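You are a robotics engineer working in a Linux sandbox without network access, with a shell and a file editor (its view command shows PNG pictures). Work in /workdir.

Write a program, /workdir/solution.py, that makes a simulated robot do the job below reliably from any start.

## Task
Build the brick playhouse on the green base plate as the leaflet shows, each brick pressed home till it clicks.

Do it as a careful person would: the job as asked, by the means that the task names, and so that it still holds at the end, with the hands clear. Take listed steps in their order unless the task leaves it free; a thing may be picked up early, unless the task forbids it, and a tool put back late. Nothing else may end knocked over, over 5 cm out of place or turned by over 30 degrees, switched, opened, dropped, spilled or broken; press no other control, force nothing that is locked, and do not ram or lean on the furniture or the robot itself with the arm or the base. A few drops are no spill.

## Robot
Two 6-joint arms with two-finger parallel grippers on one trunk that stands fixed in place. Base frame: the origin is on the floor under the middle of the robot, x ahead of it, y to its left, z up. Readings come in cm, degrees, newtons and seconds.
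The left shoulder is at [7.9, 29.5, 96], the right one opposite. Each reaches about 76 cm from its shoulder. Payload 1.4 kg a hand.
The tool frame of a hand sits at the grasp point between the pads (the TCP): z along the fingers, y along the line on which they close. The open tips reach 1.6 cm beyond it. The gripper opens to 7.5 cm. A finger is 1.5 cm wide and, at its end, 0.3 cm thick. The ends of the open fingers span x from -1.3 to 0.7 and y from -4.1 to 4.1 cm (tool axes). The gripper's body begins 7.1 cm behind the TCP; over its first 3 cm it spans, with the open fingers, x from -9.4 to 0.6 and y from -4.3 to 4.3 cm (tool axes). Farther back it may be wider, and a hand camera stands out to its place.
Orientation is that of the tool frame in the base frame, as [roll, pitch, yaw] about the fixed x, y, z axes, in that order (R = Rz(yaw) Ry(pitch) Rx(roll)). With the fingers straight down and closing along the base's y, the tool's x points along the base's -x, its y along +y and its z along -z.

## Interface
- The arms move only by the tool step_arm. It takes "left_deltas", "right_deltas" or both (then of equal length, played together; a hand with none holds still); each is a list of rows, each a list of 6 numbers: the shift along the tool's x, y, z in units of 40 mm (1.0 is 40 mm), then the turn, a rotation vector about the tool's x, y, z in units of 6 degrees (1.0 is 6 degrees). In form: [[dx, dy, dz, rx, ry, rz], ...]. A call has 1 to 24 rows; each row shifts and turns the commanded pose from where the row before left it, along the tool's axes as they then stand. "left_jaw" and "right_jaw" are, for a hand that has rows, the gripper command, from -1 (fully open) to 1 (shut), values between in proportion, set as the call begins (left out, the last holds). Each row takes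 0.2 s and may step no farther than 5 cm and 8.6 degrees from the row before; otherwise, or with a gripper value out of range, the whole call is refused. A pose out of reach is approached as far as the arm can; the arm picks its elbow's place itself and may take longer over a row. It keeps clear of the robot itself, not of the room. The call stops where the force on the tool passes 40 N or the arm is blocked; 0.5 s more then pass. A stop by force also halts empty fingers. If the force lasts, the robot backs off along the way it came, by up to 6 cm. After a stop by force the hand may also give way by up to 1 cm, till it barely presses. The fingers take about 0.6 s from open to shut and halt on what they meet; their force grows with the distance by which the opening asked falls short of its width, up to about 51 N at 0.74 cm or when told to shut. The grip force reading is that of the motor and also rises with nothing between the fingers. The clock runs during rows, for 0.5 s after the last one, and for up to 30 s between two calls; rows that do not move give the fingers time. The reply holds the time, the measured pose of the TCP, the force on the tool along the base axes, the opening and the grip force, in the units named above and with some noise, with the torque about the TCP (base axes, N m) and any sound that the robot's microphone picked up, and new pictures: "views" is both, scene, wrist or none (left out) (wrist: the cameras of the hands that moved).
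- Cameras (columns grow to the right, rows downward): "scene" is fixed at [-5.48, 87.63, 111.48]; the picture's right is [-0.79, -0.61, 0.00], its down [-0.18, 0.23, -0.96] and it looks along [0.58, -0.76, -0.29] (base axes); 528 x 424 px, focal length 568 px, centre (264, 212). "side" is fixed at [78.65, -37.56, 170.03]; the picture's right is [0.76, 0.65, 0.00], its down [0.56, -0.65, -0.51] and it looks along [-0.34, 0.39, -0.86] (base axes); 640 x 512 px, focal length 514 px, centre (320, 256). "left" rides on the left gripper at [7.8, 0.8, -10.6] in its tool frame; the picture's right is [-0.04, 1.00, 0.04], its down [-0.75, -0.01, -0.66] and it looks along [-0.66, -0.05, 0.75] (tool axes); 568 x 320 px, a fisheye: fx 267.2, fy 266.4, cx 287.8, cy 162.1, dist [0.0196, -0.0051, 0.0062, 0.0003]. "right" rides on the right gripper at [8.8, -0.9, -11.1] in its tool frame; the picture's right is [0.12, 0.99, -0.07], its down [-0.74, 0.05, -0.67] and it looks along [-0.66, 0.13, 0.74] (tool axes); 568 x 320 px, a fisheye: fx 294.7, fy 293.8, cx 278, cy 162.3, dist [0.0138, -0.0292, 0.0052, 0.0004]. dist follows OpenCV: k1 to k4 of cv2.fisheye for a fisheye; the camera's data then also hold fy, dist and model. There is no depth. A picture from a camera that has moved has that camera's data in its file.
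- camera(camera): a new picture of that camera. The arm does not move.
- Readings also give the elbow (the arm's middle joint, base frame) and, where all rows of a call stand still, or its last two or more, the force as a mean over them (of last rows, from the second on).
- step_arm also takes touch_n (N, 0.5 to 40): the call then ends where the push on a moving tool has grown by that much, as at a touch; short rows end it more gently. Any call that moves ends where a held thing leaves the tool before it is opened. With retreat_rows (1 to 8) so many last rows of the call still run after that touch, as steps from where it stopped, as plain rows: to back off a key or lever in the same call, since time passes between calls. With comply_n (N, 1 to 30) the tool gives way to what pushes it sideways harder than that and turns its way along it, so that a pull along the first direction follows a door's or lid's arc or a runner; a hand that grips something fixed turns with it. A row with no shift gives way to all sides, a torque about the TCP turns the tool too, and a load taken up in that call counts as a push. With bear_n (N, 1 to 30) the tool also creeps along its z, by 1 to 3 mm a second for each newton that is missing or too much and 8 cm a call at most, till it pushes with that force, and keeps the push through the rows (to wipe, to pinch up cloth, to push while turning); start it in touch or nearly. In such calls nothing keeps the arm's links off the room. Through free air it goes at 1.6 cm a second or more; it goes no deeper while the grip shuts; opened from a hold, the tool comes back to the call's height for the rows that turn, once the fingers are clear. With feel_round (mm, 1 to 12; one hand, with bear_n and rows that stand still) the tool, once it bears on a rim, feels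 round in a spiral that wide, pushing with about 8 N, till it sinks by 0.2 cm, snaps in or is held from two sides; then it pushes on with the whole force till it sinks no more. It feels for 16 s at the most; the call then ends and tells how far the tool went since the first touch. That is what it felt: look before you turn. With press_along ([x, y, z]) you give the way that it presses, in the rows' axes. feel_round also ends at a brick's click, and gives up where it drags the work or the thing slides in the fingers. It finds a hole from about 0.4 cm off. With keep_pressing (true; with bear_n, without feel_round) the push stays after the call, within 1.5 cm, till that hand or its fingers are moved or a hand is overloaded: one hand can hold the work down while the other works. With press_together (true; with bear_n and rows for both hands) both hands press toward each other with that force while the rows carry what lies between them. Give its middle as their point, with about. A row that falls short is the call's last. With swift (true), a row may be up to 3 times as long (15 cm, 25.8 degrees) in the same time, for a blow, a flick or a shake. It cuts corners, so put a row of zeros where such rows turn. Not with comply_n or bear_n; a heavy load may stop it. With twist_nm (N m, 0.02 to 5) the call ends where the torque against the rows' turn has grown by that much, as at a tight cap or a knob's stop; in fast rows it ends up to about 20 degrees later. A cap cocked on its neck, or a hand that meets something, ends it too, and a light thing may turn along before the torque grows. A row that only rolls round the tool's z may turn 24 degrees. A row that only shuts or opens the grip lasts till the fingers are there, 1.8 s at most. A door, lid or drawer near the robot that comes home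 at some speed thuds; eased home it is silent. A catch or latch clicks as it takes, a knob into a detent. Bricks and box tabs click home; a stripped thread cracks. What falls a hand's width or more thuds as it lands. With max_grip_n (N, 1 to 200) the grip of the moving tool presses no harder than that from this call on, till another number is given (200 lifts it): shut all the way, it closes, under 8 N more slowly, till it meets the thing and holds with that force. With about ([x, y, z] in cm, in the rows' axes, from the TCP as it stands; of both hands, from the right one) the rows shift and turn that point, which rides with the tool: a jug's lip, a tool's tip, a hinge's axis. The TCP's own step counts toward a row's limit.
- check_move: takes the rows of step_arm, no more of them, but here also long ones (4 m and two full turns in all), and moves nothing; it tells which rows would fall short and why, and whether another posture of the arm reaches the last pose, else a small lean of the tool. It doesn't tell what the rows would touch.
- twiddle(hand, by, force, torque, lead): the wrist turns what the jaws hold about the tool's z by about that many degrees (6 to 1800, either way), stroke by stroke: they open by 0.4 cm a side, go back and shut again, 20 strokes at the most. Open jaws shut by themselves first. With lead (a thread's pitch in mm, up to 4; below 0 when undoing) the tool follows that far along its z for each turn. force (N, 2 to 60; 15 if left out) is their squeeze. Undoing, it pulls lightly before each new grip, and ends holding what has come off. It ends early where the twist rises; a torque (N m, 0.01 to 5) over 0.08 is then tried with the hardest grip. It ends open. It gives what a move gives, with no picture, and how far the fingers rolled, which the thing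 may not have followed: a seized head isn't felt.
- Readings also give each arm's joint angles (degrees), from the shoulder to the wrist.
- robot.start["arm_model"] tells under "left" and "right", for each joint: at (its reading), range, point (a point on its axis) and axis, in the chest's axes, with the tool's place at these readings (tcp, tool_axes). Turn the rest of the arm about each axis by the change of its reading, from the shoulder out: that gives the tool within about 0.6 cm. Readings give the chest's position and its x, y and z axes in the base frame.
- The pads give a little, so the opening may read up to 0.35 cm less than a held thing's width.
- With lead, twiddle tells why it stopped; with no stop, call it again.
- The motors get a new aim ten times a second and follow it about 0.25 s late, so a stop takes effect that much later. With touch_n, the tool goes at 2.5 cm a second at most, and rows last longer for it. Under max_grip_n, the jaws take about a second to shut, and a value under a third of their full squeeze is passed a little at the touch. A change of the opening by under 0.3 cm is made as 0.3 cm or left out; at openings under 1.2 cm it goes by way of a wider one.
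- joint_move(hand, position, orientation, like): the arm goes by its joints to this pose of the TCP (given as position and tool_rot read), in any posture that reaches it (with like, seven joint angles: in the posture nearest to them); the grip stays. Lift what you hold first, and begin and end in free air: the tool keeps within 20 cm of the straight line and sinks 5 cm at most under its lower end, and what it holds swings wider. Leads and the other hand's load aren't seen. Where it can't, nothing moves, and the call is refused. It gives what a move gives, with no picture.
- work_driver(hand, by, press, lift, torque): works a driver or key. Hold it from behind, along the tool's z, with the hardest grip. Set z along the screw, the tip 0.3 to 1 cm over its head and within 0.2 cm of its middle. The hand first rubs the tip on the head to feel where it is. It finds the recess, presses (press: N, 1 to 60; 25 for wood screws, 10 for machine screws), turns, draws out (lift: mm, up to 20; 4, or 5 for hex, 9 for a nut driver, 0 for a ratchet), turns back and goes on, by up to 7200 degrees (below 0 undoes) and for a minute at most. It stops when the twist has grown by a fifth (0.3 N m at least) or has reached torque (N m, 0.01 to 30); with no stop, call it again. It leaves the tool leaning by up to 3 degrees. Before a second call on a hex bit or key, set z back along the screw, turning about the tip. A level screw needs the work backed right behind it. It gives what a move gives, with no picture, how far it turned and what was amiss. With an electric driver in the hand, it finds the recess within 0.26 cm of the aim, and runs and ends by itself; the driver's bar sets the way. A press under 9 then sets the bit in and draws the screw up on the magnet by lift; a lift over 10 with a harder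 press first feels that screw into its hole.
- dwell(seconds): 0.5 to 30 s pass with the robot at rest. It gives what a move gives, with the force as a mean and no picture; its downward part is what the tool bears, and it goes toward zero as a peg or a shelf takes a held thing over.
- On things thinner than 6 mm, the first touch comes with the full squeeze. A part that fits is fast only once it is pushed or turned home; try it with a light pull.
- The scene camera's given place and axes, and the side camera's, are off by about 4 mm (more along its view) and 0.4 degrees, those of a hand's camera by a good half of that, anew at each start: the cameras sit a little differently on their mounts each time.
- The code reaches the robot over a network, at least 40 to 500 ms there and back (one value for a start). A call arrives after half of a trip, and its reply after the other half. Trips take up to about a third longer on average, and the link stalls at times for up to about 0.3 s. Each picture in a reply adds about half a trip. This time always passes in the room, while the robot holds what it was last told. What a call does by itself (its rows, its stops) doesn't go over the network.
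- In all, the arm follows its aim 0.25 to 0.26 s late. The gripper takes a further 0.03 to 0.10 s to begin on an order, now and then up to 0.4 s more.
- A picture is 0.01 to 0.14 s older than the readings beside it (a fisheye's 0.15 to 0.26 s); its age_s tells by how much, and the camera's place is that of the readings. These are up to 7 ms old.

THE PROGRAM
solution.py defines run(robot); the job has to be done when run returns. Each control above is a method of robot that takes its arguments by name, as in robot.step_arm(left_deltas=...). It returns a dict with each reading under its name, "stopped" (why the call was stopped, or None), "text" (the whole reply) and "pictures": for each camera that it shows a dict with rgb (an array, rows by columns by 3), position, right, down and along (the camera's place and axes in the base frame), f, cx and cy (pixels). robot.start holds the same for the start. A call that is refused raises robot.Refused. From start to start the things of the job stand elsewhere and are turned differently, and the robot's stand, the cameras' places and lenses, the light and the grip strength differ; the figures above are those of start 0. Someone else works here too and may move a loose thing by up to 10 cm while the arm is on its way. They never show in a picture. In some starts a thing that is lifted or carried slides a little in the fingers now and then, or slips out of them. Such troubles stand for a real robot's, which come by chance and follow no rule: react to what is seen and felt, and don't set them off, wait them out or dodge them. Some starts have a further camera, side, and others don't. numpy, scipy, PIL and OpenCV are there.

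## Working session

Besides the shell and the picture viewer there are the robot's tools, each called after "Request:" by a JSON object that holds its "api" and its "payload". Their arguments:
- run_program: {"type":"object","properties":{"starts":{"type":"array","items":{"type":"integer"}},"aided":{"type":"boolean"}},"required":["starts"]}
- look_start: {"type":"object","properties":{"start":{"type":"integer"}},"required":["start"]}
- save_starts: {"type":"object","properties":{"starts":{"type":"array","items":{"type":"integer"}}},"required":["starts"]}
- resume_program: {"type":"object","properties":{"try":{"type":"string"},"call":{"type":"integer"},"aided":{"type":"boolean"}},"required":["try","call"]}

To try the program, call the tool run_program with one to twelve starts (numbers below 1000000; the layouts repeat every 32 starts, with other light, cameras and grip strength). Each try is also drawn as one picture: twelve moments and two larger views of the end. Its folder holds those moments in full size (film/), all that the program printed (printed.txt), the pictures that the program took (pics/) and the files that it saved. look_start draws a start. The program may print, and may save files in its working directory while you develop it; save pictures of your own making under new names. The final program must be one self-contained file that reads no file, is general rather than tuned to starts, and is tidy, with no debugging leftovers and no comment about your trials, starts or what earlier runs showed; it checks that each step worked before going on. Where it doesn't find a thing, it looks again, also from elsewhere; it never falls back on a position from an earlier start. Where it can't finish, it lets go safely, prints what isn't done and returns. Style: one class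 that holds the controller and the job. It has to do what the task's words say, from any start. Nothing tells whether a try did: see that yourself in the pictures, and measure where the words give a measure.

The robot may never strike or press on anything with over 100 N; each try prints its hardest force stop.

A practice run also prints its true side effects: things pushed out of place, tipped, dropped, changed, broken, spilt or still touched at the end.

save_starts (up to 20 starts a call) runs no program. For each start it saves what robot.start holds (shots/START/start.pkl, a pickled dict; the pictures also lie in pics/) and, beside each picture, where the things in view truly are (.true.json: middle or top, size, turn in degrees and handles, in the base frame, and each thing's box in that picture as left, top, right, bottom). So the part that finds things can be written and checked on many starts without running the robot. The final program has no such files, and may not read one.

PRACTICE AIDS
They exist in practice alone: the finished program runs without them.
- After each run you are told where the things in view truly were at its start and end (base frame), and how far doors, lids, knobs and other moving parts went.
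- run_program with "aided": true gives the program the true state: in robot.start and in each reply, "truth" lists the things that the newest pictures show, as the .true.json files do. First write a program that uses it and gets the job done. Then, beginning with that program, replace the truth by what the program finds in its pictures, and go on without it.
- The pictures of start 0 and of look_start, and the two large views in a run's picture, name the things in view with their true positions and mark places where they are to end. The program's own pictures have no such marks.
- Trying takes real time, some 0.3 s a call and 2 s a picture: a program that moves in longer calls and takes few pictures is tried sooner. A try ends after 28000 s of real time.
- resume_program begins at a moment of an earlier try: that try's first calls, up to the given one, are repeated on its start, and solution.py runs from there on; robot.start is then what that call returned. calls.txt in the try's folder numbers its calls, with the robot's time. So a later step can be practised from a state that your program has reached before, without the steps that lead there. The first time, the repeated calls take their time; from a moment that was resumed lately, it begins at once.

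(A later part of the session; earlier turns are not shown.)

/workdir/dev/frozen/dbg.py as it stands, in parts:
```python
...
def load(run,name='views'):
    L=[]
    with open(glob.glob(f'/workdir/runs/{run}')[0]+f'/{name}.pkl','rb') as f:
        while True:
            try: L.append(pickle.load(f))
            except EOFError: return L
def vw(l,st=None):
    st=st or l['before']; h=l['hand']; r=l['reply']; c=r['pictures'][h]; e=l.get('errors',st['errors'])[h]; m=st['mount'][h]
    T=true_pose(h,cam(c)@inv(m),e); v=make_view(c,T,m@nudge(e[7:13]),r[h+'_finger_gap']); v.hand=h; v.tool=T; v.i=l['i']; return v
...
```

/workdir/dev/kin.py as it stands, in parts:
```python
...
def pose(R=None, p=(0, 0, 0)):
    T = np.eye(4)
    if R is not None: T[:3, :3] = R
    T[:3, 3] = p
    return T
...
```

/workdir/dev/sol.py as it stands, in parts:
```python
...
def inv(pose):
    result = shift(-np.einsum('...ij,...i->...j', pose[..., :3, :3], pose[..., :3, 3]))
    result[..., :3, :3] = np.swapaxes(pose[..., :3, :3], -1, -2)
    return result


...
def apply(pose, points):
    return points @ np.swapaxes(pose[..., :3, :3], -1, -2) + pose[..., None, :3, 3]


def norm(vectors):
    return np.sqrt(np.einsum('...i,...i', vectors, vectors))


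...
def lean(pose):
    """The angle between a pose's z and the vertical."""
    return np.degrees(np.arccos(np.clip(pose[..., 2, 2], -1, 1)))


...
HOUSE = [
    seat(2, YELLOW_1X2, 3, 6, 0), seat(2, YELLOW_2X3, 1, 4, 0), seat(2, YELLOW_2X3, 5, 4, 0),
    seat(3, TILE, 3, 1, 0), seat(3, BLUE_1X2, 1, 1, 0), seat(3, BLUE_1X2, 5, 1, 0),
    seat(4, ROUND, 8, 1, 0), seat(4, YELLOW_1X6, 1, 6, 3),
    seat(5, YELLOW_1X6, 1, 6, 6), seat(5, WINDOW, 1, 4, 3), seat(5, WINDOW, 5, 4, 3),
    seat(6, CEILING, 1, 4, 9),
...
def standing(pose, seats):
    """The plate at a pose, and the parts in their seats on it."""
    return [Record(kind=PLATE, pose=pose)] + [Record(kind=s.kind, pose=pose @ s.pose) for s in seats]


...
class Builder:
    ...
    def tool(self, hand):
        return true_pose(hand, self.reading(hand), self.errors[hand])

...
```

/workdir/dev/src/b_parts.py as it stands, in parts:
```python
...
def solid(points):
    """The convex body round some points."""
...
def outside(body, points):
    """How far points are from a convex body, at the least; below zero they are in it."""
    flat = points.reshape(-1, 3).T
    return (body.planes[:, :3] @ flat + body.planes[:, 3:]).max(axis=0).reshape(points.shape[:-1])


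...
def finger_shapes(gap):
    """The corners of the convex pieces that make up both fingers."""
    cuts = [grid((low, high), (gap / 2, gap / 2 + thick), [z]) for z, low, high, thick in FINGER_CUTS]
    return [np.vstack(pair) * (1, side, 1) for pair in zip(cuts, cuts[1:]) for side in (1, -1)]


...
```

```bash
cd /workdir && cat dev/src/f_plan.py dev/src/g_grips.py; cat dev/wrap.py
```

```text
# ---------------------------------------------------------------- keeping clear

TRUNK = solid(grid((-20, 17), (-43, 43), (78.5, 85.5))), solid(grid((-20, 9), (-35, 35), (80, 100)))


def off_trunk(points):
    return np.minimum(*(outside(body, points) for body in TRUNK))


def room_clearance(mat, points):
    """How far points are from the mat, the table, the leaflet and the robot's trunk."""
    height = points[..., 2] - mat.pose[2, 3]
    ground = np.minimum(height + MAT_THICKNESS, np.maximum(height, off_mat(mat, points)))
    return np.minimum(ground, np.minimum(off_leaflet(mat, points), off_trunk(points)))


def part_clearance(parts, points, limit=3.0):
    """How far points are from the nearest of the parts, up to a limit."""
    flat = points.reshape(-1, 3)
    least = np.full(len(flat), limit)
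    low = np.flatnonzero(flat[:, 2] < max([middle_of(p)[2] + p.kind.hull.radius + limit for p in parts], default=0))
    for part in parts:
        near = low[norm(flat[low] - middle_of(part)) < part.kind.hull.radius + limit]
        least[near] = np.minimum(least[near], outside(part.kind.hull, apply(inv(part.pose), flat[near])))
    return least.reshape(points.shape[:-1])


def joint_path(hand, poses):
    """Poses along the way through the given ones, with each joint turning evenly between them."""
    joints = np.clip(joints_for(hand, np.array(poses)), JOINT_LOW - 3, JOINT_HIGH + 3)
    path = [joints[:1]]
    for a, b in zip(joints, joints[1:]):
        count = int((np.abs(b - a) / (4, 5, 5, 7, 7, 7)).max()) + 1
        path.append(np.linspace(a, b, count + 1)[1:] if norm(b - a) > 0.01 else joints[:0])
    return tool_pose(hand, np.vstack(path + [joints[-1:]]))


def raised(hand, pose, height, inwards):
    """The pose at no less than a height, drawn towards the shoulder till it is in reach."""
    back = unit((SHOULDER[hand] - pose[:3, 3]) * (1, 1, 0))
    poses = shift(np.outer(inwards + np.arange(0, 24.0), back) + max(height - pose[2, 3], 0) * Z) @ pose
    return poses[np.argmax(np.minimum(slack(hand, poses), 0))]


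def routes(hand, start, goal):
    """Ways from start to goal: the direct one, and others that go up, across and down."""
    yield joint_path(hand, [start, goal])
    low, high = sorted((start[2, 3], goal[2, 3]))
    for height, inwards in itertools.product((low + 4, high, high + 3, high + 7, high + 12, high + 18), (0, 8, -8)):
        out, back = ([end, raised(hand, end, min(height, end[2, 3] + 5), min(inwards / 3, 0)),
                      raised(hand, end, height, inwards)] for end in (start, goal))
        yield joint_path(hand, out + back[::-1])


def rows_through(poses, stride):
    """The rows of step_arm that lead from the first pose through the others."""
    rows, pose = [], poses[0]
    for goal in poses[1:]:
        step = step_of(inv(pose) @ goal)
        count = int(max(norm(step[:3]) / stride, norm(step[3:]) / 8.3)) + 1
        stages = pose @ nudge(np.outer(np.arange(count + 1) / count, step))
        rows += (step_of(inv(stages[:-1]) @ stages[1:]) / (4, 4, 4, 6, 6, 6)).tolist()
        pose = goal
    return rows


# ---------------------------------------------------------------- grips

NEVER, DEAD_END, SLIDE, REGRIP = 1000.0, 100.0, 7.0, 3.0     # what plans cost, on the scale of hand_costs
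FINGER_RIM = np.array([(x, 0, z) for z, *ends, _ in FINGER_CUTS[[0, 3]] for x in ends])
HAND_CORNERS = np.vstack([FINGER_RIM, grid((-10.3, 0.6), (-5.5, 5.5), [-5.3]), PALM, WRIST[-8:]])


def tool_axes(closing, pointing):
    pose = np.eye(4)
    pose[:3, :3] = np.transpose([np.cross(closing, pointing), closing, pointing])
    return pose


def grips_of(kind):
    """The ways to hold a part: tool poses in its frame, the widths held, and what speaks against each."""
    found = []
    for closing in (X, Y, Z):
        on_studs, by_lip = closing[2] == 1, closing[0] == 1 and kind.shape == 'slope'
        size = kind.size * (1, 1, FLAT / BRICK if by_lip else 1)
        width = size @ closing + on_studs * STUD_HEIGHT
        if width > 6 or on_studs and size[2] == FLAT:
            continue
        middle = kind.studs[len(kind.studs) // 2] * (1, 1, 0.5) if on_studs else size * Z / 2
        for angle, flip in itertools.product(np.arange(0, 360, 11.25), (1, -1)):
            pointing = turn(closing, angle)[:3, :3] @ np.roll(closing, 1)
            pose = tool_axes(flip * closing, pointing) @ up(-TIP)
            deep = (np.abs(pointing) - 0.001 * size).argmax()
            down = np.eye(3)[deep] * np.sign(pointing[deep])
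            aside = np.cross(down, closing)
            spare = 0.06 if on_studs else 0.17 if size[deep] < 1 else 0.42 * size[deep]
            depth = min(size[deep] / 2 - spare - (apply(pose, FINGER_RIM[:2]) @ down).max(), 0.7)
            depth *= np.abs(pointing[deep]) > 0.72 or size[deep] < 1
            depth -= (middle - size * Z / 2) @ down
            end = np.abs(aside) @ size / 2 - 0.9
            variants = [(0, 0, 0)] + [(0, -0.35, 1.5)] * bool(0.4 < spare < 1)
            variants += [(side * end, 0, 1.5) for side in (1, -1) if end > 0.5]
            found += [(shift(middle + along * aside + (depth + deeper) * down) @ pose, width,
                       cost + 3 * (on_studs or by_lip)) for along, deeper, cost in variants]
    poses, widths, costs = map(np.array, zip(*found))
    return Record(poses=poses, widths=widths, costs=costs)


GRIPS = {kind.name: grips_of(kind) for kind in KINDS}


def fit_to_press(kind, grips):
    """Which grips hold a part near its middle, from above, with the fingertips short of its underside."""
    rim = apply(grips, FINGER_RIM)
    return ((rim[..., 2].min(axis=-1) > -0.03) & (norm(rim[..., :2, :2].mean(axis=-2)) < 0.55 + 0.1 * kind.body.radius)
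            & (lean(grips) > 144) & ((kind is not SLOPE) | (np.abs(grips[..., 1, 1]) > 0.9)))


def set_down(kind, rests, grips):
    """For each rest and grip: how the part is tipped as it is let go, to keep the hand off the ground, and the cost.

    It is tipped only so far that it still falls onto its rest.
    """
    angles = np.array([0, 11.5, -11.5, 56, -56])
    tipped, further = (rests[:, None, None] @ turn(grips[:, None, :3, 1], angles + more * np.sign(angles)) for more in (0, 7))
    heights = np.array([apply(poses, kind.body.corners)[..., 2] for poses in (tipped, further)])
    falls_back = np.diff(heights.mean(axis=-1) - heights.min(axis=-1), axis=0)[0] >= 0
    tipped = up(-heights[0].min(axis=-1)) @ tipped
    clear = apply(tipped @ grips[:, None], HAND_CORNERS)[..., 2].min(axis=-1) > 0.05
    costs = np.where(clear & falls_back, (angles / 11) ** 2, NEVER)
    rest, grip = np.indices(costs.shape[:2])
    return inv(rests[:, None]) @ tipped[rest, grip, costs.argmin(axis=-1)], costs.min(axis=-1)


def hand_costs(hand, errors, mat, poses):
    """What speaks against each tool pose: a slant, a joint near its end, the leaflet close by."""
    slant = 180 - lean(poses)
    costs = np.full(slant.shape, NEVER)
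    usable = (slant < 58) & (norm(poses[..., :3, 3] - 24 * poses[..., :3, 2] - SHOULDER[hand]) < 60)
    if usable.any():
        spare = slack(hand, reading_for(hand, poses[usable], errors, 1))
        points = apply(poses[usable], HAND_CORNERS)
        room = np.minimum(off_leaflet(mat, points), off_trunk(points)).min(axis=1)
        costs[usable] = ((slant[usable] / 28) ** 2 + np.maximum(1 - spare / 18, 0) ** 2 + np.exp(-room)
                         + NEVER * ((spare < 0) | (room < 0.3)))
    return np.minimum(costs, NEVER)


def flat_view(poses):
    """What speaks against picking a part up with the hand's camera low over the ground."""
    return 12 * np.maximum(-poses[..., 2, 0] - 0.35, 0)


def ground_under(mat, part):
    """The mat, moved up or down so that the part, as it was seen, rests on it or on the table."""
    lowest = apply(part.pose, part.kind.hull.corners)[:, 2].min() - mat.pose[2, 3]
    on_table = off_mat(mat, middle_of(part)) > (-1 if askew(part) else 0.5)
    return Record(pose=up(min(lowest + on_table * MAT_THICKNESS, 1)) @ mat.pose, half=mat.half)


def askew(part):
    return np.abs(part.pose[2, :3]).max() < np.cos(np.radians(5))


def elbow_room(ground, parts, poses, widths):
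    """How far the hand, a little open, keeps from the parts at each pose; below zero if it meets anything."""
    room = np.empty(len(poses))
    for width in set(widths):
        points = apply(poses[widths == width], hand_points(round(width + 0.6, 1)))
        above = room_clearance(ground, points)
        above = np.minimum(above[:, :16].min(axis=1) * 10 + 1, above[:, 16:].min(axis=1) * 3)
        room[widths == width] = np.minimum(part_clearance(parts, points).min(axis=1), above)
    return room


def tightness(room):
    return np.where(room < 0, NEVER, 4 * np.exp(-np.abs(room) / 0.35))


def way_out(pose):
    """The way up that slides the fingers along what lies between them."""
    return unit(Z - pose[2, 1] * pose[:3, 1])


@functools.lru_cache
def plate_grips():
    """Tool poses, in the plate's frame, that pinch a line of four of its studs."""
    poses = []
    for closing, pitch, stud in itertools.product((X, Y, -X, -Y), range(-30, 31, 10), PLATE.studs):
        middle = stud - STUD_HEIGHT * Z + np.abs(closing) * PITCH / 2
        if round(abs(middle @ closing) / PITCH) in (0, 1 + abs(closing[0])):
            pose = tool_axes(closing, -Z) @ turn(Y, pitch) @ up(-TIP)
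            lowest = apply(pose, FINGER_RIM)[:, 2].min()
            poses.append(shift(middle - lowest * Z + max(pitch / 40, -0.3) * np.cross(Z, closing)) @ pose)
    return np.array(poses)
"""dev wrapper: logs every picture and call"""
import sys,pickle,time,os,traceback,copy
import numpy as np, cv2
cv2.setNumThreads(1)
np.set_printoptions(precision=2, suppress=True, linewidth=190)
def slim(parts): return [dict({k:v for k,v in vars(p).items() if k!='kind'},kind=p.kind.name) for p in parts]
T0=time.time(); MAXT=6
def make(sol):
    class Dev(sol.Builder):
        n=0; pics=0
        def play(s,hand,aims,**k):
            r=super().play(hand,aims,**k)
            with open('calls.pkl','ab') as f: pickle.dump(dict(n=s.robot.n,hand=hand,aim=s.aim[hand],aims=np.array(aims),reading=s.reading(hand),ok=r,k=k,reply={a:b for a,b in s.reply.items() if a not in('pictures','truth')}),f)
            if s.reply.get('heard'): s.P('     heard',s.reply['heard'])
            if not r: print('   !! stopped',s.reply['stopped'],sol.re.findall('.*out of reach.*',s.reply['text']) if not s.reply['stopped'] else '')
            return r
        def camera_reading(s,h): return super().camera_reading(h) if h in s.reply.get('pictures',{}) else np.eye(4)
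        def state(s): return dict(errors=s.errors,plate=s.plate,mat=s.mat,built=len(s.built),loose=slim(s.loose),held=s.held and slim([s.held])[0],mount=s.mount,palette=s.palette,aim=s.aim,parked=s.parked)
        def picture(s,hand,*a):
            st=copy.deepcopy(s.state())
            v=super().picture(hand,*a)
            with open('views.pkl','ab') as f: pickle.dump(dict(i=s.pics,call=s.robot.n,hand=hand,reply=s.reply,before=st,plate=s.plate,errors=s.errors,studs=v.plate_studs),f)
            v.i=s.pics; s.pics+=1
            return v
        def P(s,*a): print('[%d|%d]'%(s.robot.n,s.pics),*a,flush=True)
        def tr(s,kind,p):
            from dbg import NAMES
            T=[t for t in s.reply.get('truth',[]) if NAMES[t['name']].name==kind.name and np.linalg.norm(np.array(t['centre'])-p)<3]
            return T[0] if T else None
        def pick_up(s,part,onward):
            s.P('pick',part.kind.name,sol.middle_of(part),'lean %d sc %.2f'%(sol.lean(part.pose),part.score)); super().pick_up(part,onward)
        def lower(s,hand,part,goal):
            super().lower(hand,part,goal); s.P('  grip',hand,'sc %.2f slant %d'%(part.score,180-sol.lean(goal)),'miss',(s.tool(hand)-goal)[:3,3],{k:round(float(v),2) for k,v in s.longer.items()})
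        def check_grip(s,view):
            p=s.held.pose; super().check_grip(view); d=sol.step_of(sol.inv(sol.shift(p[:3,3]))@s.held.pose@sol.inv(p)@sol.shift(p[:3,3]))
            s.P('  held sc %.2f'%s.held.score,d,'gap',s.gap(s.held.hand))
        def sight_seat(s,sp,**k):
            g=super().sight_seat(sp,**k); h=s.held.hand; T=s.tool(h); ax=sol.unit(T[:3,1]*(1,1,0))
            s.P('  seat',g.miss,'aside',np.array([np.cross(ax,-sol.Z),ax])@g.aside,'rot',sol.step_of(sol.inv(g.goal)@T)[3:].round(1),'Fz',s.reply[h+'_wrist_force'][2]); return g
        def put_down(s,stop): s.P('  put down',stop.pose[:3,3],'lean %d tip %d'%(sol.lean(stop.pose),sol.norm(sol.step_of(stop.tip)[3:]))); super().put_down(stop)
        def approach(s,place,w): s.save(); return super().approach(place,w)
        def land(s,*a): r=super().land(*a); s.P('  engaged',r,s.sounds,'slant %d'%(180-sol.lean(s.tool(s.held.hand)))); return r
        def off_seat(s,*a): r=super().off_seat(*a); s.P('  off',r,s.attempt.hand,'slant %d'%(180-sol.lean(s.attempt.pose))); return r
        def press_home(s,place):
            r=super().press_home(place)
            if r: s.P('  HOME',s.sounds,s.presses)
            return r
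        def persist(s,name,step,*a):
            s.P('===',len(s.built),a[0].kind.name if a else name,'t',s.reply['time'],'cpu %d'%time.process_time(),'min %.1f'%((time.time()-T0)/60)); s.troubles=0
            s.save()
            try: super().persist(name,step,*a)
            except LookupError: traceback.print_exc(file=open('tb.txt','w')); raise
        def recover(s):
            s.troubles+=1
            if s.troubles>MAXT or os.path.exists('/workdir/dev/STOP'): raise KeyboardInterrupt
            super().recover()
        def choose_site(s):
            p=super().choose_site(); s.P('site',s.plate[:2,3],'%d ->'%sol.heading(s.plate[:3,0]),p[:2,3],'%d'%sol.heading(p[:3,0]),s.site_costs(np.array([s.plate,s.plate@sol.turn(sol.Z,180),p])),s.slides_to(p[None])[1].sum()); return p
        def slide_plate(s,way): super().slide_plate(way); s.P('slid',s.plate[:2,3],'%d'%sol.heading(s.plate[:3,0]))
        def dump(s): return {k:v for k,v in vars(s).items() if k not in('robot','reply','yaws','loose','built','held','keep_free')}|dict(loose=slim(s.loose),built=len(s.built),held=s.held and slim([s.held])[0])
        def save(s): pickle.dump(s.dump(),open('state%d.pkl'%s.robot.n,'wb'))
        def restore(s,f):
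            d=pickle.load(open(f,'rb')); BY={k.name:k for k in sol.KINDS}; vars(s).update(d)
            s.loose=[sol.Record(**dict(p,kind=BY[p['kind']])) for p in d['loose']]; s.built=sol.HOUSE[:d['built']]; s.held=d.get('held') and sol.Record(**dict(d['held'],kind=BY[d['held']['kind']])); s.robot.n=int(f.split('state')[-1][:-4])
        def survey(s):
            super().survey(); import collections
            c=collections.Counter(p.kind.name for p in s.loose); c.subtract(s.needed())
            s.P('survey',{k:v for k,v in c.items() if v},np.sort([p.score for p in s.loose])[:4],'mat',s.mat.half); pickle.dump(s.state(),open('state.pkl','wb')); return True
    return Dev
class Count:
    def __init__(s,robot): s.r=robot; s.n=0; s.start=robot.start; s.Refused=robot.Refused
    def __getattr__(s,name):
        def f(**k):
            s.n+=1; return getattr(s.r,name)(**k)
        return f
def main(sol,robot,job=None):
    out=sys.stdout; sys.stdout=open('log.txt','w',buffering=1)
    b=make(sol)(Count(robot))
    try:
        if robot.start['time']>0:
            b.restore(open('/workdir/dev/resume.txt').read().strip())
        if job: job(b)
        elif robot.start['time']>0:
            if not b.built and b.site is None: b.persist('step 1',b.set_plate)
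            for place in sol.HOUSE[len(b.built):]: b.persist('step',b.next_brick,place)
            b.withdraw()
        else: b.build()
    except BaseException: traceback.print_exc(file=open('tb.txt','w')); print('EXC',repr(sys.exc_info()[1]))
    b.P('END built',len(b.built),'t',b.reply['time'],'cpu %d'%time.process_time(),'MB',__import__('resource').getrusage(0).ru_maxrss//1000)
    sys.stdout=out; print('built',len(b.built))
```

```bash
cd /workdir && ls runs | tail -14 && ./hops 025_start130:9 025_start136:10 2>&1 | cut -c1-200 | head -90
```

```text
024_start125
024_start99
025_start128
025_start129
025_start130
025_start132
025_start135
025_start136
025_start145
025_start146
025_start147
025_start150
025_start154
025_start156
025_start130:9 10] === 9 white window pic< 148 : -49,14/189 59,5/35 -50,40/88 -34,5/90 -23,12/89 85,0/33 48,3/42 41,-1/44 -50,19/92 -37,11/93 -28,0/93 21,-15/60 -28,23/93 65,-3/38 44,-4/45 -41,9/91 -3
025_start136:10 4] === 10 white window pic< 142 : -71,-22/239 40,10/23 39,9/23 39,9/23 -53,36/61 -32,4/59 -38,25/59 47,9/24 -30,12/59 37,7/28 -24,18/62 41,7/30 -28,22/67 37,5/33 -15,0/69 39,4/35 -93,1
```

```bash
cd /workdir && cat dev/src/b_parts.py; cat dev/dbg.py; cat dev/pv; cat hops
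```

```text
# ---------------------------------------------------------------- shapes

def solid(points):
    """The convex body round some points."""
    hull = ConvexHull(points)
    corners = hull.points[hull.vertices]
    middle = (corners.min(axis=0) + corners.max(axis=0)) / 2
    return Record(corners=corners, planes=np.unique(hull.equations.round(5), axis=0),
                  middle=middle, radius=norm(corners - middle).max())


def outside(body, points):
    """How far points are from a convex body, at the least; below zero they are in it."""
    flat = points.reshape(-1, 3).T
    return (body.planes[:, :3] @ flat + body.planes[:, 3:]).max(axis=0).reshape(points.shape[:-1])


def behind(body, points, eye, margin):
    """Which points a convex body, grown by a margin, hides from the eye."""
    normals, offsets = body.planes[:, :3], body.planes[:, 3:] - margin
    start, end = normals @ points.T + offsets, normals @ eye[:, None] + offsets
    crossing = start / (start - end + 1e-12)
    enters = np.where(start > end, crossing, 0).max(axis=0)
    leaves = np.where(start > end, 1, crossing).min(axis=0)
    return enters < leaves


def edge_samples(corners, spacing):
    """Rows of (point, direction, normal, normal) along the edges of a convex body."""
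    hull, rows = ConvexHull(corners), []
    for face, neighbours in enumerate(hull.neighbors):
        for corner, other in enumerate(neighbours):
            first, second = hull.equations[[face, other], :3]
            if face < other and first @ second < 0.9999:
                a, b = corners[np.delete(hull.simplices[face], corner)]
                count = max(2, round(norm(b - a) / spacing))
                rows += [(a + (b - a) * n / count, unit(b - a), first, second) for n in range(1, count)]
    return np.array(rows)


def ring(radius, height, count):
    angles = np.arange(count) * 2 * np.pi / count
    return np.stack([radius * np.cos(angles), radius * np.sin(angles), np.full(count, height)], axis=1)


# Cuts across a finger, in the tool frame: z, least x, greatest x, thickness.
FINGER_CUTS = np.array([(1.6, -0.55, 0.6, 0.2), (-0.6, -2.65, 0.6, 0.55), (-2.6, -4.55, 0.6, 1.4),
                        (-3.4, -5.3, 0.6, 1.95), (-5.3, -10.3, 0.6, 3.2), (-7.1, -10.3, 0.6, 3.2)])
PALM = grid((-9.6, 0.8), (-6, 6), (-7.0, -10.5))
WRIST = np.vstack([grid((-8.4, -0.4), (-4, 4), (-14, -19, -24, -28)),
                   grid((6.0, 11.0), (-3, 3), (-9.5, -14))])


BEAM = solid(grid((-20, 15.6), (-43.3, 43.3), (80, 85)))    # what the arms stand on


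def finger_shapes(gap):
    """The corners of the convex pieces that make up both fingers."""
    cuts = [grid((low, high), (gap / 2, gap / 2 + thick), [z]) for z, low, high, thick in FINGER_CUTS]
    return [np.vstack(pair) * (1, side, 1) for pair in zip(cuts, cuts[1:]) for side in (1, -1)]


@functools.lru_cache
def hand_points(gap, coarse=1):
    """Points all over the hand, closest together at the fingertips."""
    points = []
    for z in (1.6, 1.2, 0.7, 0.1, -0.6, -1.5, -2.6, -3.8, -5.3)[::coarse]:
        low, high, thick = (np.interp(-z, -FINGER_CUTS[:, 0], FINGER_CUTS[:, n]) for n in (1, 2, 3))
        across = np.linspace(low, high, 2 + int((high - low) / (0.85 - 0.15 * z) / coarse))
        points.append(grid(across, (gap / 2, gap / 2 + thick, -gap / 2, -gap / 2 - thick), [z]))
    return np.vstack(points + [grid(np.linspace(-9.6, 0.8, 5), (-6, -2, 2, 6), [-7.0]), PALM, WRIST])


# ---------------------------------------------------------------- the bricks and the leaflet's house

PITCH, BRICK, FLAT = 1.6, 1.92, 0.64
STUD_HEIGHT, STUD_RADIUS, LEAD_IN = 0.42, 0.46, 0.33
MAT_THICKNESS, LEAFLET_LEAN = 0.9, 30


def make_kind(name, colour, columns, rows, height, shape='box'):
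    """A sort of part. Its origin is the middle of its underside; a slope falls towards -x."""
    size = np.array([columns * PITCH, rows * PITCH, height])
    half_x, half_y = size[:2] / 2 - 0.01
    corners = grid((-half_x, half_x), (-half_y, half_y), (0, height))
    studs = grid((np.arange(columns) - (columns - 1) / 2) * PITCH,
                 (np.arange(rows) - (rows - 1) / 2) * PITCH, [height + STUD_HEIGHT])
    symmetry = 4 if columns == rows else 2
    downs = [-Z, Z] + ([] if height == FLAT else [Y] if symmetry == 4 else [Y, X])
    if shape == 'tile':
        studs = studs[:0]
    elif shape == 'round':
        corners = np.vstack([ring(half_x, 0, 32), ring(half_x, height, 32)])
    elif shape == 'slope':
        profile = (-half_x, 0), (half_x, 0), (half_x, height), (0, height), (-half_x, FLAT)
        corners = np.array([(x, y, z) for x, z in profile for y in (-half_y, half_y)])
        studs, symmetry, downs = studs[studs[:, 0] > 0], 1, [-Z, Y, -Y, X, unit(Z - X)]
    stud_shapes = studs[:, None] + np.vstack([ring(STUD_RADIUS, z, 8) for z in (0, -STUD_HEIGHT)])
    body = solid(corners)
    stud_tops = (studs[:, None] + grid((-0.4, 0.4), (-0.4, 0.4), [0])).reshape(-1, 3)
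    return Record(name=name, colour=colour, shape=shape, size=size, symmetry=symmetry, downs=downs,
                  studs=studs, stud_shapes=stud_shapes, body=body, hull=solid(np.vstack([corners, stud_tops])),
                  edges=edge_samples(corners, 0.2 + 0.03 * body.radius))


def resting(kind, down):
    """The pose of a part that lies on z = 0, its middle over the origin, on the side that faces down."""
    axis = np.cross(down, -Z)
    pose = turn(unit(axis) if axis.any() else X, np.degrees(np.arccos(-down[2]))) @ shift(-kind.body.middle)
    return up(-apply(pose, kind.hull.corners)[:, 2].min()) @ pose


def middle_of(part):
    return apply(part.pose, part.kind.body.middle[None])[0]


PLATE = make_kind('green base plate', 'green', 10, 8, FLAT)
YELLOW_2X3 = make_kind('yellow 2x3 brick', 'yellow', 2, 3, BRICK)
YELLOW_1X2 = make_kind('yellow 1x2 brick', 'yellow', 2, 1, BRICK)
YELLOW_1X6 = make_kind('yellow 1x6 brick', 'yellow', 6, 1, BRICK)
BLUE_1X2 = make_kind('blue 1x2 brick', 'blue', 2, 1, BRICK)
TILE = make_kind('grey tile', 'grey', 2, 2, FLAT, 'tile')
ROUND = make_kind('red round brick', 'red', 2, 2, BRICK, 'round')
WINDOW = make_kind('white window', 'grey', 2, 1, 2 * BRICK, 'window')
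CEILING = make_kind('white 3x6 plate', 'grey', 6, 3, FLAT)
SLOPE = make_kind('orange slope', 'orange', 2, 3, BRICK, 'slope')
CHIMNEY = make_kind('dark grey 2x2 brick', 'grey', 2, 2, BRICK)
KINDS = [YELLOW_2X3, YELLOW_1X2, YELLOW_1X6, BLUE_1X2, TILE, ROUND, WINDOW, CEILING, SLOPE, CHIMNEY]


def seat(step, kind, column, row, level, yaw=0):
    """A part's place on the plate, by its first column and row and its height in flat plates."""
    corner = np.array([column, row]) * PITCH - PLATE.size[:2] / 2
    return Record(step=step, kind=kind,
                  pose=shift(*(corner + kind.size[:2] / 2), FLAT * (1 + level)) @ turn(Z, yaw))


HOUSE = [
    seat(2, YELLOW_1X2, 3, 6, 0), seat(2, YELLOW_2X3, 1, 4, 0), seat(2, YELLOW_2X3, 5, 4, 0),
    seat(3, TILE, 3, 1, 0), seat(3, BLUE_1X2, 1, 1, 0), seat(3, BLUE_1X2, 5, 1, 0),
    seat(4, ROUND, 8, 1, 0), seat(4, YELLOW_1X6, 1, 6, 3),
    seat(5, YELLOW_1X6, 1, 6, 6), seat(5, WINDOW, 1, 4, 3), seat(5, WINDOW, 5, 4, 3),
    seat(6, CEILING, 1, 4, 9),
    seat(7, YELLOW_2X3, 3, 4, 10), seat(7, SLOPE, 1, 4, 10), seat(7, SLOPE, 5, 4, 10, 180),
    seat(8, SLOPE, 2, 4, 13), seat(8, SLOPE, 4, 4, 13, 180),
    seat(9, CHIMNEY, 3, 5, 16),
]
import sys,pickle,glob,json,time; sys.path.insert(0,'/workdir/dev')
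from sol import *
import sol
np.set_printoptions(precision=2, suppress=True, linewidth=190)
NAMES={'green base plate':PLATE,'yellow two-by-three brick':YELLOW_2X3,'yellow one-by-two brick':YELLOW_1X2,'grey two-by-two building tile':TILE,'blue one-by-two brick':BLUE_1X2,'yellow one-by-six brick':YELLOW_1X6,'red round brick':ROUND,'white one-by-two window frame':WINDOW,'white three-by-six building plate':CEILING,'orange two-by-three sloped brick':SLOPE}
def rd(r,h):
    T=shift(r[h+'_position']); T[:3,:3]=Rotation.from_euler('xyz',r[h+'_tool_rot'],degrees=True).as_matrix(); return T
def cam(c):
    T=shift(c['position']); T[:3,:3]=np.array([c['right'],c['down'],c['along']]).T; return T
def tpart(t):
    k=NAMES[t['name']]
    return Record(kind=k,pose=shift(*t['centre'][:2],t['foot_top_z'][0])@turn(Z,t['yaw']+(90 if k is YELLOW_2X3 else 0)),t=t)
def draw(view,parts,z=3,blockers=(),crop=None,label=True,mask=True):
    im=cv2.resize(view.lens['rgb'][...,::-1],None,fx=z,fy=z,interpolation=cv2.INTER_CUBIC)
    if mask:
        m=cv2.resize(view.open.view(np.uint8),None,fx=z,fy=z,interpolation=cv2.INTER_NEAREST)
        cv2.drawContours(im,cv2.findContours(m,cv2.RETR_LIST,cv2.CHAIN_APPROX_SIMPLE)[0],-1,(255,128,0),1)
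    for p in parts:
        P,_,o,S=visible_features(view,p,[q for q in (*parts,*blockers) if q is not p])
        for u in project(view,np.vstack([P,S])): cv2.circle(im,tuple(np.rint(((u+.5)*z-.5)*8).astype(int)),6 if z>1.6 else 2,(255,0,255),-1,cv2.LINE_AA,3)
        if label and len(P):
            u=project(view,P); cv2.putText(im,p.kind.name.split()[1][:4]+(' %d'%(100*p.score) if hasattr(p,'score') else ''),(int(u[:,0].min()*z),int(u[:,1].max()*z+11)),0,.4,(0,255,0),1)
    if crop is not None:
        x,y,w,h=[int(c*z) for c in crop]; im=cv2.copyMakeBorder(im,h,h,w,w,0); im=im[y+h:y+2*h,x+w:x+2*w]
        if im.shape[:2]!=(h,w): im=np.zeros((h,w,3),'u1')
    return np.ascontiguousarray(im)
def sheet(ims,cols,name='a'):
    ims=list(ims)
    while len(ims)%cols: ims.append(ims[0]*0)
    cv2.imwrite(f'/workdir/v/{name}.png',np.vstack([np.hstack(ims[i:i+cols]) for i in range(0,len(ims),cols)]))
def tag(im,s): return cv2.putText(im,str(s),(3,14),0,.45,(255,255,0),1)
def load(run,name='views'):
    L=[]
    with open(glob.glob(f'/workdir/runs/{run}')[0]+f'/{name}.pkl','rb') as f:
        while True:
            try: L.append(pickle.load(f))
            except EOFError: return L
def vw(l,st=None):
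    st=st or l['before']; h=l['hand']; r=l['reply']; c=r['pictures'][h]; e=l.get('errors',st['errors'])[h]; m=st['mount'][h]
    T=true_pose(h,cam(c)@inv(m),e); v=make_view(c,T,m@nudge(e[7:13]),r[h+'_finger_gap']); v.hand=h; v.tool=T; v.i=l['i']; return v
BY={k.name:k for k in KINDS+[PLATE]}
def fat(P): return [Record(**dict(p,kind=BY[p['kind']])) for p in P]
def around(v,p,parts,z=3,w=90,**k):
    u=project(v,p); return draw(v,parts,z,crop=(u[0]-w/2,u[1]-w/2,w,w),**k)
def builder(run,call):
    import wrap
    n=run.split('start')[1]; d=glob.glob(f'/workdir/runs/{run}')[0]
    C=[c for c in load(run,'calls') if c['n']<=call]
    b=wrap.make(sol)(Record(start=pickle.load(open('/workdir/shots/0/start.pkl','rb')),n=0)); b.restore(f'{d}/state{call}.pkl'); b.reply=dict(C[-1]['reply'],pictures={}); return b
#!/usr/bin/env python3
"""pv run:i,j,k ... [z=1] [raw]: pictures with the model as it was before"""
from dbg import *
ims=[]; z=[float(a[2:]) for a in sys.argv if a.startswith('z=')]; z=z[0] if z else .75; crop=[eval(a[2:]) for a in sys.argv if a.startswith('c=')]; crop=crop[0] if crop else None
for a in sys.argv[1:]:
    if ':' not in a: continue
    r,idx=a.split(':'); L=load(r)
    for i in eval('[%s]'%idx):
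        l=L[i]; v=vw(l); st=L[i+1]['before'] if 'after' in sys.argv and i+1<len(L) else l['before']; P=[]
        if 'raw' not in sys.argv and l['plate'] is not None:
            P=standing(l['plate'],HOUSE[:st['built']])*('house' in sys.argv)+fat(st['loose'])+([Record(kind=BY[st['held']['kind']],pose=v.tool@st['held']['pose'])] if st['held'] else [])
        ims.append(tag(draw(v,P,z,crop=crop,mask=False),f"{r.split('start')[1]}:{i} c{l['call']} {l['hand'][0]} st{l['studs']}"))
sheet(ims,min(len(ims),max(1,1300//ims[0].shape[1])))
#!/usr/bin/env python3
"""hops run:seat ...: aside x,y / height / rot for each landing picture"""
import sys,re,glob
for a in sys.argv[1:]:
    r,n=a.split(':'); T=open(glob.glob(f'/workdir/runs/{r}')[0]+'/log.txt').read()
    blk=[b for b in re.split(r'(?m)^(?=\[\d+\|\d+\] ===)',T)[1:] if re.match(r'\S+ === %s '%n,b)][-1]; out=[]
    for l in blk.split('\n'):
        m=re.match(r'\[\d+\|(\d+)\] +seat \[(.*?)\] aside \[(.*?)\] rot \[(.*?)\] Fz (\S+)',l)
        if m: z=float(m[2].split()[2]); x,y=map(float,m[3].split()); t=max(map(float,m[4].split()),key=abs); out.append(('P' if float(m[5])>12 else '')+'%d,%d/%d'%(100*x,100*y,100*z)+('r%.1f'%t if abs(t)>1 else '')); last=m[1]
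        elif 'heard' in l: out.append(l.split('heard ')[1])
    print(a,blk.split('\n')[0].split(' t ')[0][-22:],'pic<',last,':',' '.join(out))
```

```bash
cd /workdir/dev && ./pv 025_start130:126,127,130,131 025_start136:120,123,126,127 z=1.1 after house && python -c "
import cv2; print(cv2.imread('/workdir/v/a.png').shape)"; grep -n -A12 '=== 9 ' ../runs/025_start130/log.txt | cut -c1-170
```

```text
(1408, 1250, 3)
209:[385|110] === 9 white window t 775.1 cpu 61 min 20.4
210-[385|110] pick white window [51.18 12.46 76.6 ] lean 0 sc 0.93
211-[392|111]   grip left sc 0.90 slant 0 miss [ 0.04  0.05 -0.03] {'left': -0.3, 'right': 0.26}
212-[395|112]   held sc 0.75 [ 0.49  0.03  0.34  0.01 26.86 -0.02] gap 1.46
213-[398|113]   held sc 0.75 [-0.01  0.03 -0.05  0.   -0.05 -0.01] gap 1.46
214-[398|113]   seat [ 0.12 -0.17  1.89] aside [-0.49  0.14] rot [ 0.3  0.5 -0.1] Fz 0.2
215-[404|114]   held sc 0.75 [ 0.01  0.02 -0.03  0.   -0.05 -0.  ] gap 1.46
216-[404|114]   seat [0.28 0.55 0.35] aside [0.59 0.05] rot [-0.1  0.9 -0.8] Fz 3.9
217-[405|115]   held sc 0.75 [ 0.01 -0.   -0.04  0.   -0.05 -0.01] gap 1.46
218-[405|115]   seat [ 0.35 -0.27  0.88] aside [-0.5  0.4] rot [-0.9 -0.6  0.2] Fz 4.1
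219-[406|116]   held sc 0.75 [ 0.03  0.01 -0.03  0.   -0.04  0.  ] gap 1.44
220-[406|116]   seat [0.1  0.01 0.9 ] aside [-0.34  0.05] rot [ 0.  -0.4  0.4] Fz 4.2
221-[407|117]   held sc 0.75 [ 0.01 -0.   -0.    0.   -0.02  0.  ] gap 1.44
```

View /workdir/v/a.png

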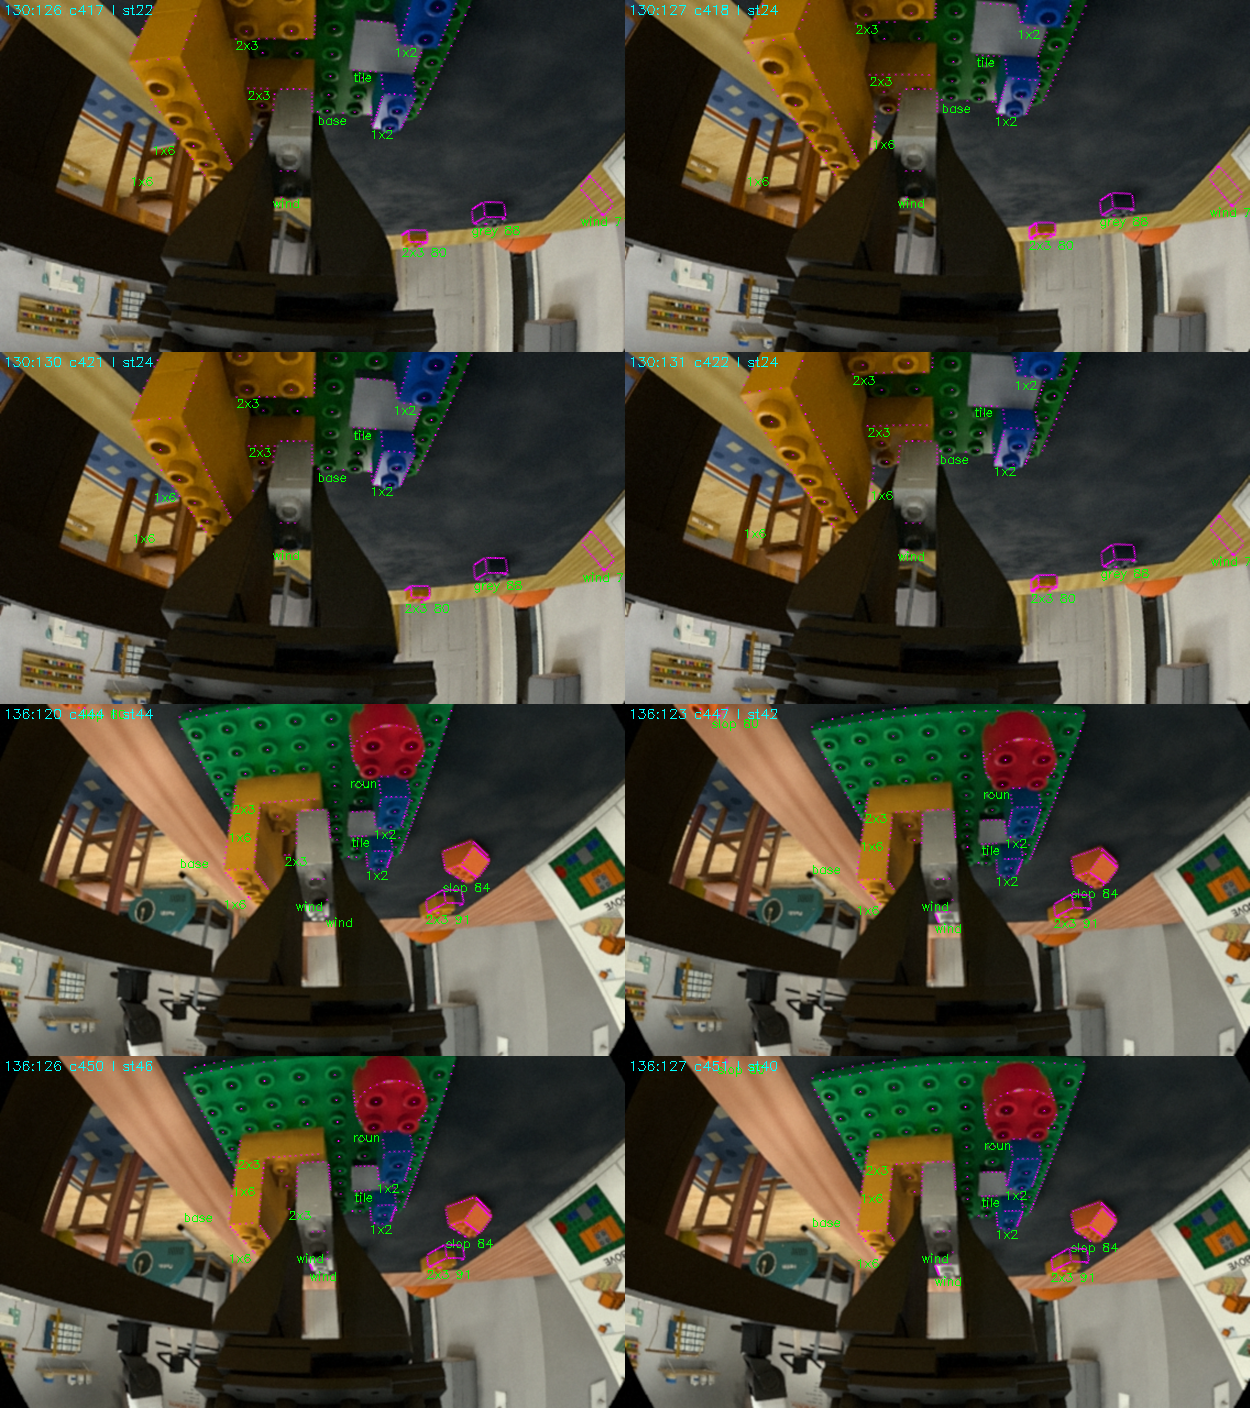

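```bash
cd /workdir/dev && cat > /tmp/t1.py <<'E'
import sys; sys.path.insert(0,'/workdir/dev')
from dbg import *
def house_pts(parts):
    P=[]
    for p in parts:
        P.append(apply(p.pose,np.vstack([p.kind.edges[:,0],p.kind.body.corners,p.kind.stud_shapes.reshape(-1,3)])))
    return np.vstack(P)
rows=[]
for d in sorted(glob.glob('/workdir/runs/02[345]_*')):
    r=d.split('/')[-1]
    try: L=load(r)
    except Exception: continue
    G={}
    for l,n in zip(L,L[1:]):
        st=n['before']
        if not st['held'] or not l['before']['held'] or l['plate'] is None or st['built']<3 or st['built']>17: continue
        v=vw(l); pl=HOUSE[st['built']]
        if st['held']['kind']!=pl.kind.name: continue
        miss=(v.tool@st['held']['pose']-l['plate']@pl.pose)[:3,3]
        if norm(miss[:2])>.7 or miss[2]>1.3: continue
        gap=l['reply'][l['hand']+'_finger_gap']
        P=apply(inv(v.tool),house_pts(standing(l['plate'],HOUSE[:st['built']])[1:])); P[:,1]=abs(P[:,1])
        S=[s for s in finger_shapes(gap)][::2]
        hull=solid(np.vstack(S)); dh=outside(hull,P); dm=np.min([outside(solid(s),P) for s in S],axis=0)
        G.setdefault((st['built'],round((180-lean(v.tool))/5)*5*np.sign(v.tool[2,0])),[]).append((miss[2],dh.min(),dm.min(),*P[dh.argmin()]))
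    for k,a in G.items():
        a=np.array(a); i=a[:,1].argmin()
        if a[:,1].min()<.25: print(r[3:],k,'n',len(a),'hmax %.2f'%np.percentile(a[:,0],80),'hull %.2f model %.2f'%(a[i,1],a[i,2]),a[i,3:])
E
python /tmp/t1.py
```

```text
_start101 (16, np.float64(-0.0)) n 1 hmax 0.31 hull 0.21 model 0.49 [-1.9   2.28  0.9 ]
_start102 (13, np.float64(-0.0)) n 3 hmax 0.33 hull -0.15 model 0.11 [-1.52  2.57  0.73]
_start119 (11, np.float64(0.0)) n 2 hmax 0.47 hull 0.20 model 0.20 [0.72 2.38 1.8 ]
_start99 (13, np.float64(-0.0)) n 3 hmax 0.22 hull -0.24 model 0.03 [-1.61  2.57  0.53]
_start130 (9, np.float64(-25.0)) n 16 hmax 0.95 hull 0.13 model 0.63 [ 0.72  2.34 -1.32]
_start130 (13, np.float64(-0.0)) n 1 hmax -0.11 hull 0.01 model 0.01 [-0.51  2.32  1.6 ]
_start135 (16, np.float64(-15.0)) n 1 hmax 0.28 hull 0.19 model 0.40 [-1.58  2.24  1.1 ]
_start136 (13, np.float64(-0.0)) n 3 hmax 0.44 hull 0.16 model 0.40 [-2.02  2.22  0.76]
_start145 (16, np.float64(10.0)) n 10 hmax 0.11 hull -0.25 model -0.23 [-2.93  2.58 -0.39]
_start146 (11, np.float64(0.0)) n 1 hmax 0.43 hull -0.01 model -0.01 [0.49 2.36 1.42]
_start146 (14, np.float64(-10.0)) n 3 hmax 0.39 hull 0.11 model 0.31 [-1.76  2.29  0.88]
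_start154 (14, np.float64(-0.0)) n 1 hmax 0.25 hull -0.10 model 0.17 [-1.67  2.46  0.69]
_start156 (11, np.float64(-0.0)) n 1 hmax 0.38 hull 0.18 model 0.21 [-0.78  2.25  1.66]
_start156 (14, np.float64(-0.0)) n 4 hmax 0.30 hull -0.06 model 0.18 [-1.54  2.73  0.82]
```

```bash
cd /workdir/dev && cat > /tmp/t2.py <<'E'
import sys; sys.path.insert(0,'/workdir/dev')
from dbg import *
for r,rg in (('025_start130',range(113,124)),('025_start136',range(118,130))):
    L=load(r)
    for i in rg:
        l=L[i]; st=L[i+1]['before']
        if not st['held']: continue
        v=vw(l); pl=HOUSE[st['built']]
        miss=inv(l['plate'])[:3,:3]@(v.tool@st['held']['pose']-l['plate']@pl.pose)[:3,3]
        wall=standing(l['plate'],HOUSE[8:9])[1]
        S=apply(inv(v.tool)@wall.pose,wall.kind.studs)
        S=S[(S[:,0]>-8)&(S[:,0]<3)]
        print(r[-3:],i,miss,'slant',round((180-lean(v.tool))*np.sign(v.tool[2,0])),'tcp',v.tool[:3,3],'y %.2f'%S[0,1],'studs xz',' '.join('%.1f,%.1f'%(s[0],s[2]) for s in S))
    print(st['held']['pose'], l['reply'][l['hand']+'_joint angles'], v.tool[:3,:3], v.pose[:3,3])
    if st['built']==10:
        w=standing(l['plate'],HOUSE[9:10])[1]; print(apply(inv(v.tool)@w.pose,w.kind.body.corners))
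E
python /tmp/t2.py
```

```text
130 113 [ 0.63 -0.04  0.38] slant -26 tcp [42.08 -2.82 80.46] y -3.21 studs xz -2.6,-0.2 -1.2,-0.9 0.2,-1.6 1.7,-2.3
130 114 [-0.16 -0.35  0.96] slant -27 tcp [42.03 -3.62 80.98] y -3.44 studs xz -1.8,-0.0 -0.4,-0.8 1.1,-1.5 2.5,-2.2
130 115 [ 0.2  -0.11  0.94] slant -27 tcp [41.95 -3.25 80.96] y -3.22 studs xz -2.1,0.1 -0.6,-0.6 0.8,-1.3 2.2,-2.1
130 116 [ 0.25 -0.08  0.88] slant -27 tcp [41.92 -3.2  80.9 ] y -3.18 studs xz -2.1,0.1 -0.7,-0.7 0.7,-1.4 2.2,-2.1
130 117 [ 0.87 -0.    0.36] slant -26 tcp [42.04 -2.6  80.37] y -3.16 studs xz -2.8,-0.1 -1.4,-0.8 0.0,-1.5 1.5,-2.2 2.9,-2.9
130 118 [ 0.63 -0.03  0.45] slant -26 tcp [41.83 -2.89 80.5 ] y -3.19 studs xz -2.6,-0.2 -1.1,-0.9 0.3,-1.6 1.7,-2.3
130 119 [0.59 0.   0.47] slant -26 tcp [41.71 -2.98 80.51] y -3.14 studs xz -2.5,-0.2 -1.1,-0.9 0.3,-1.6 1.8,-2.3
130 120 [-0.13 -0.16  0.91] slant -28 tcp [41.57 -3.66 80.91] y -3.26 studs xz -1.8,-0.1 -0.4,-0.8 1.1,-1.6 2.5,-2.3
130 121 [ 0.12 -0.11  0.92] slant -27 tcp [41.62 -3.44 80.9 ] y -3.21 studs xz -2.0,-0.0 -0.6,-0.7 0.9,-1.5 2.3,-2.2
130 122 [ 0.23 -0.01  0.92] slant -27 tcp [41.56 -3.31 80.91] y -3.10 studs xz -2.1,0.1 -0.6,-0.7 0.8,-1.4 2.2,-2.1
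130 123 [0.59 0.11 0.64] slant -26 tcp [41.64 -2.91 80.63] y -3.02 studs xz -2.4,-0.1 -1.0,-0.8 0.4,-1.5 1.9,-2.2
[[-0.9   0.   -0.44  0.38]
 [-0.    1.    0.    0.09]
 [ 0.44  0.   -0.9   2.57]
 [ 0.    0.    0.    1.  ]] [39.2, 49.4, 0.0, 72.7, 45.8, 64.6, -73.7] [[ 0.37  0.91 -0.18]
 [ 0.82 -0.41 -0.39]
 [-0.43 -0.   -0.9 ]] [47.78  7.73 86.93]
136 118 [ 0.23 -0.08  0.23] slant -28 tcp [44.94  2.01 81.57] y -3.53 studs xz -7.9,3.5 -6.5,2.7 -5.1,1.9 -3.7,1.2 -2.3,0.4 -0.8,-0.3
136 119 [ 0.23 -0.08  0.22] slant -28 tcp [44.85  1.82 81.61] y -3.50 studs xz -7.9,3.4 -6.5,2.6 -5.1,1.9 -3.7,1.2 -2.2,0.4 -0.8,-0.3
136 120 [-0.12 -0.4   0.61] slant -29 tcp [45.05  1.44 81.96] y -3.76 studs xz -7.4,3.7 -6.0,2.9 -4.6,2.1 -3.2,1.4 -1.8,0.6 -0.4,-0.2
136 121 [ 0.07 -0.08  0.6 ] slant -29 tcp [44.74  1.67 81.92] y -3.41 studs xz -7.6,3.8 -6.2,3.0 -4.8,2.2 -3.4,1.5 -2.0,0.7 -0.6,-0.1
136 122 [ 0.02 -0.28  0.59] slant -28 tcp [44.96  1.64 81.96] y -3.60 studs xz -7.6,3.7 -6.2,2.9 -4.8,2.1 -3.3,1.4 -1.9,0.6 -0.5,-0.1
136 123 [ 0.33 -0.08  0.24] slant -28 tcp [44.74  1.91 81.59] y -3.40 studs xz -8.0,3.5 -6.6,2.8 -5.2,2.0 -3.7,1.3 -2.3,0.5 -0.9,-0.3
136 124 [ 0.1  -0.15  0.58] slant -28 tcp [44.63  1.72 81.92] y -3.49 studs xz -7.6,3.7 -6.2,2.9 -4.8,2.2 -3.4,1.4 -2.0,0.7 -0.6,-0.1
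136 125 [ 0.3  -0.07  0.28] slant -28 tcp [44.59  1.96 81.6 ] y -3.34 studs xz -7.9,3.5 -6.5,2.7 -5.1,2.0 -3.7,1.2 -2.3,0.5 -0.9,-0.3
136 126 [ 0.16 -0.22  0.62] slant -28 tcp [44.51  1.78 81.92] y -3.49 studs xz -7.6,3.7 -6.2,2.9 -4.8,2.2 -3.4,1.4 -2.0,0.7 -0.6,-0.1
136 127 [ 0.36 -0.07  0.3 ] slant -28 tcp [44.37  1.96 81.61] y -3.38 studs xz -7.9,3.4 -6.5,2.7 -5.1,1.9 -3.7,1.2 -2.3,0.4 -0.9,-0.3
136 128 [ 0.12 -0.26  0.67] slant -28 tcp [44.4   1.72 81.93] y -3.56 studs xz -7.6,3.7 -6.1,2.9 -4.7,2.1 -3.3,1.4 -1.9,0.6 -0.5,-0.1
136 129 [ 0.38 -0.06  0.33] slant -28 tcp [44.19  1.92 81.59] y -3.35 studs xz -7.9,3.4 -6.5,2.7 -5.1,1.9 -3.7,1.2 -2.3,0.4 -0.8,-0.3
[[-0.88  0.   -0.47  0.63]
 [ 0.    1.    0.   -0.14]
 [ 0.47  0.   -0.88  3.33]
 [ 0.    0.    0.    1.  ]] [32.3, 43.5, 0.0, 82.3, 39.0, 66.3, -57.5] [[ 0.04  1.   -0.02]
 [ 0.88 -0.04 -0.47]
 [-0.47 -0.   -0.88]] [45.7  14.65 87.13]
[[-6.61  0.65  7.52]
 [-8.4   0.65  4.12]
 [-6.62 -0.93  7.53]
 [-8.41 -0.93  4.13]
 [-3.79  0.63  6.03]
 [-5.59  0.63  2.64]
 [-3.8  -0.95  6.04]
 [-5.6  -0.95  2.65]]
```

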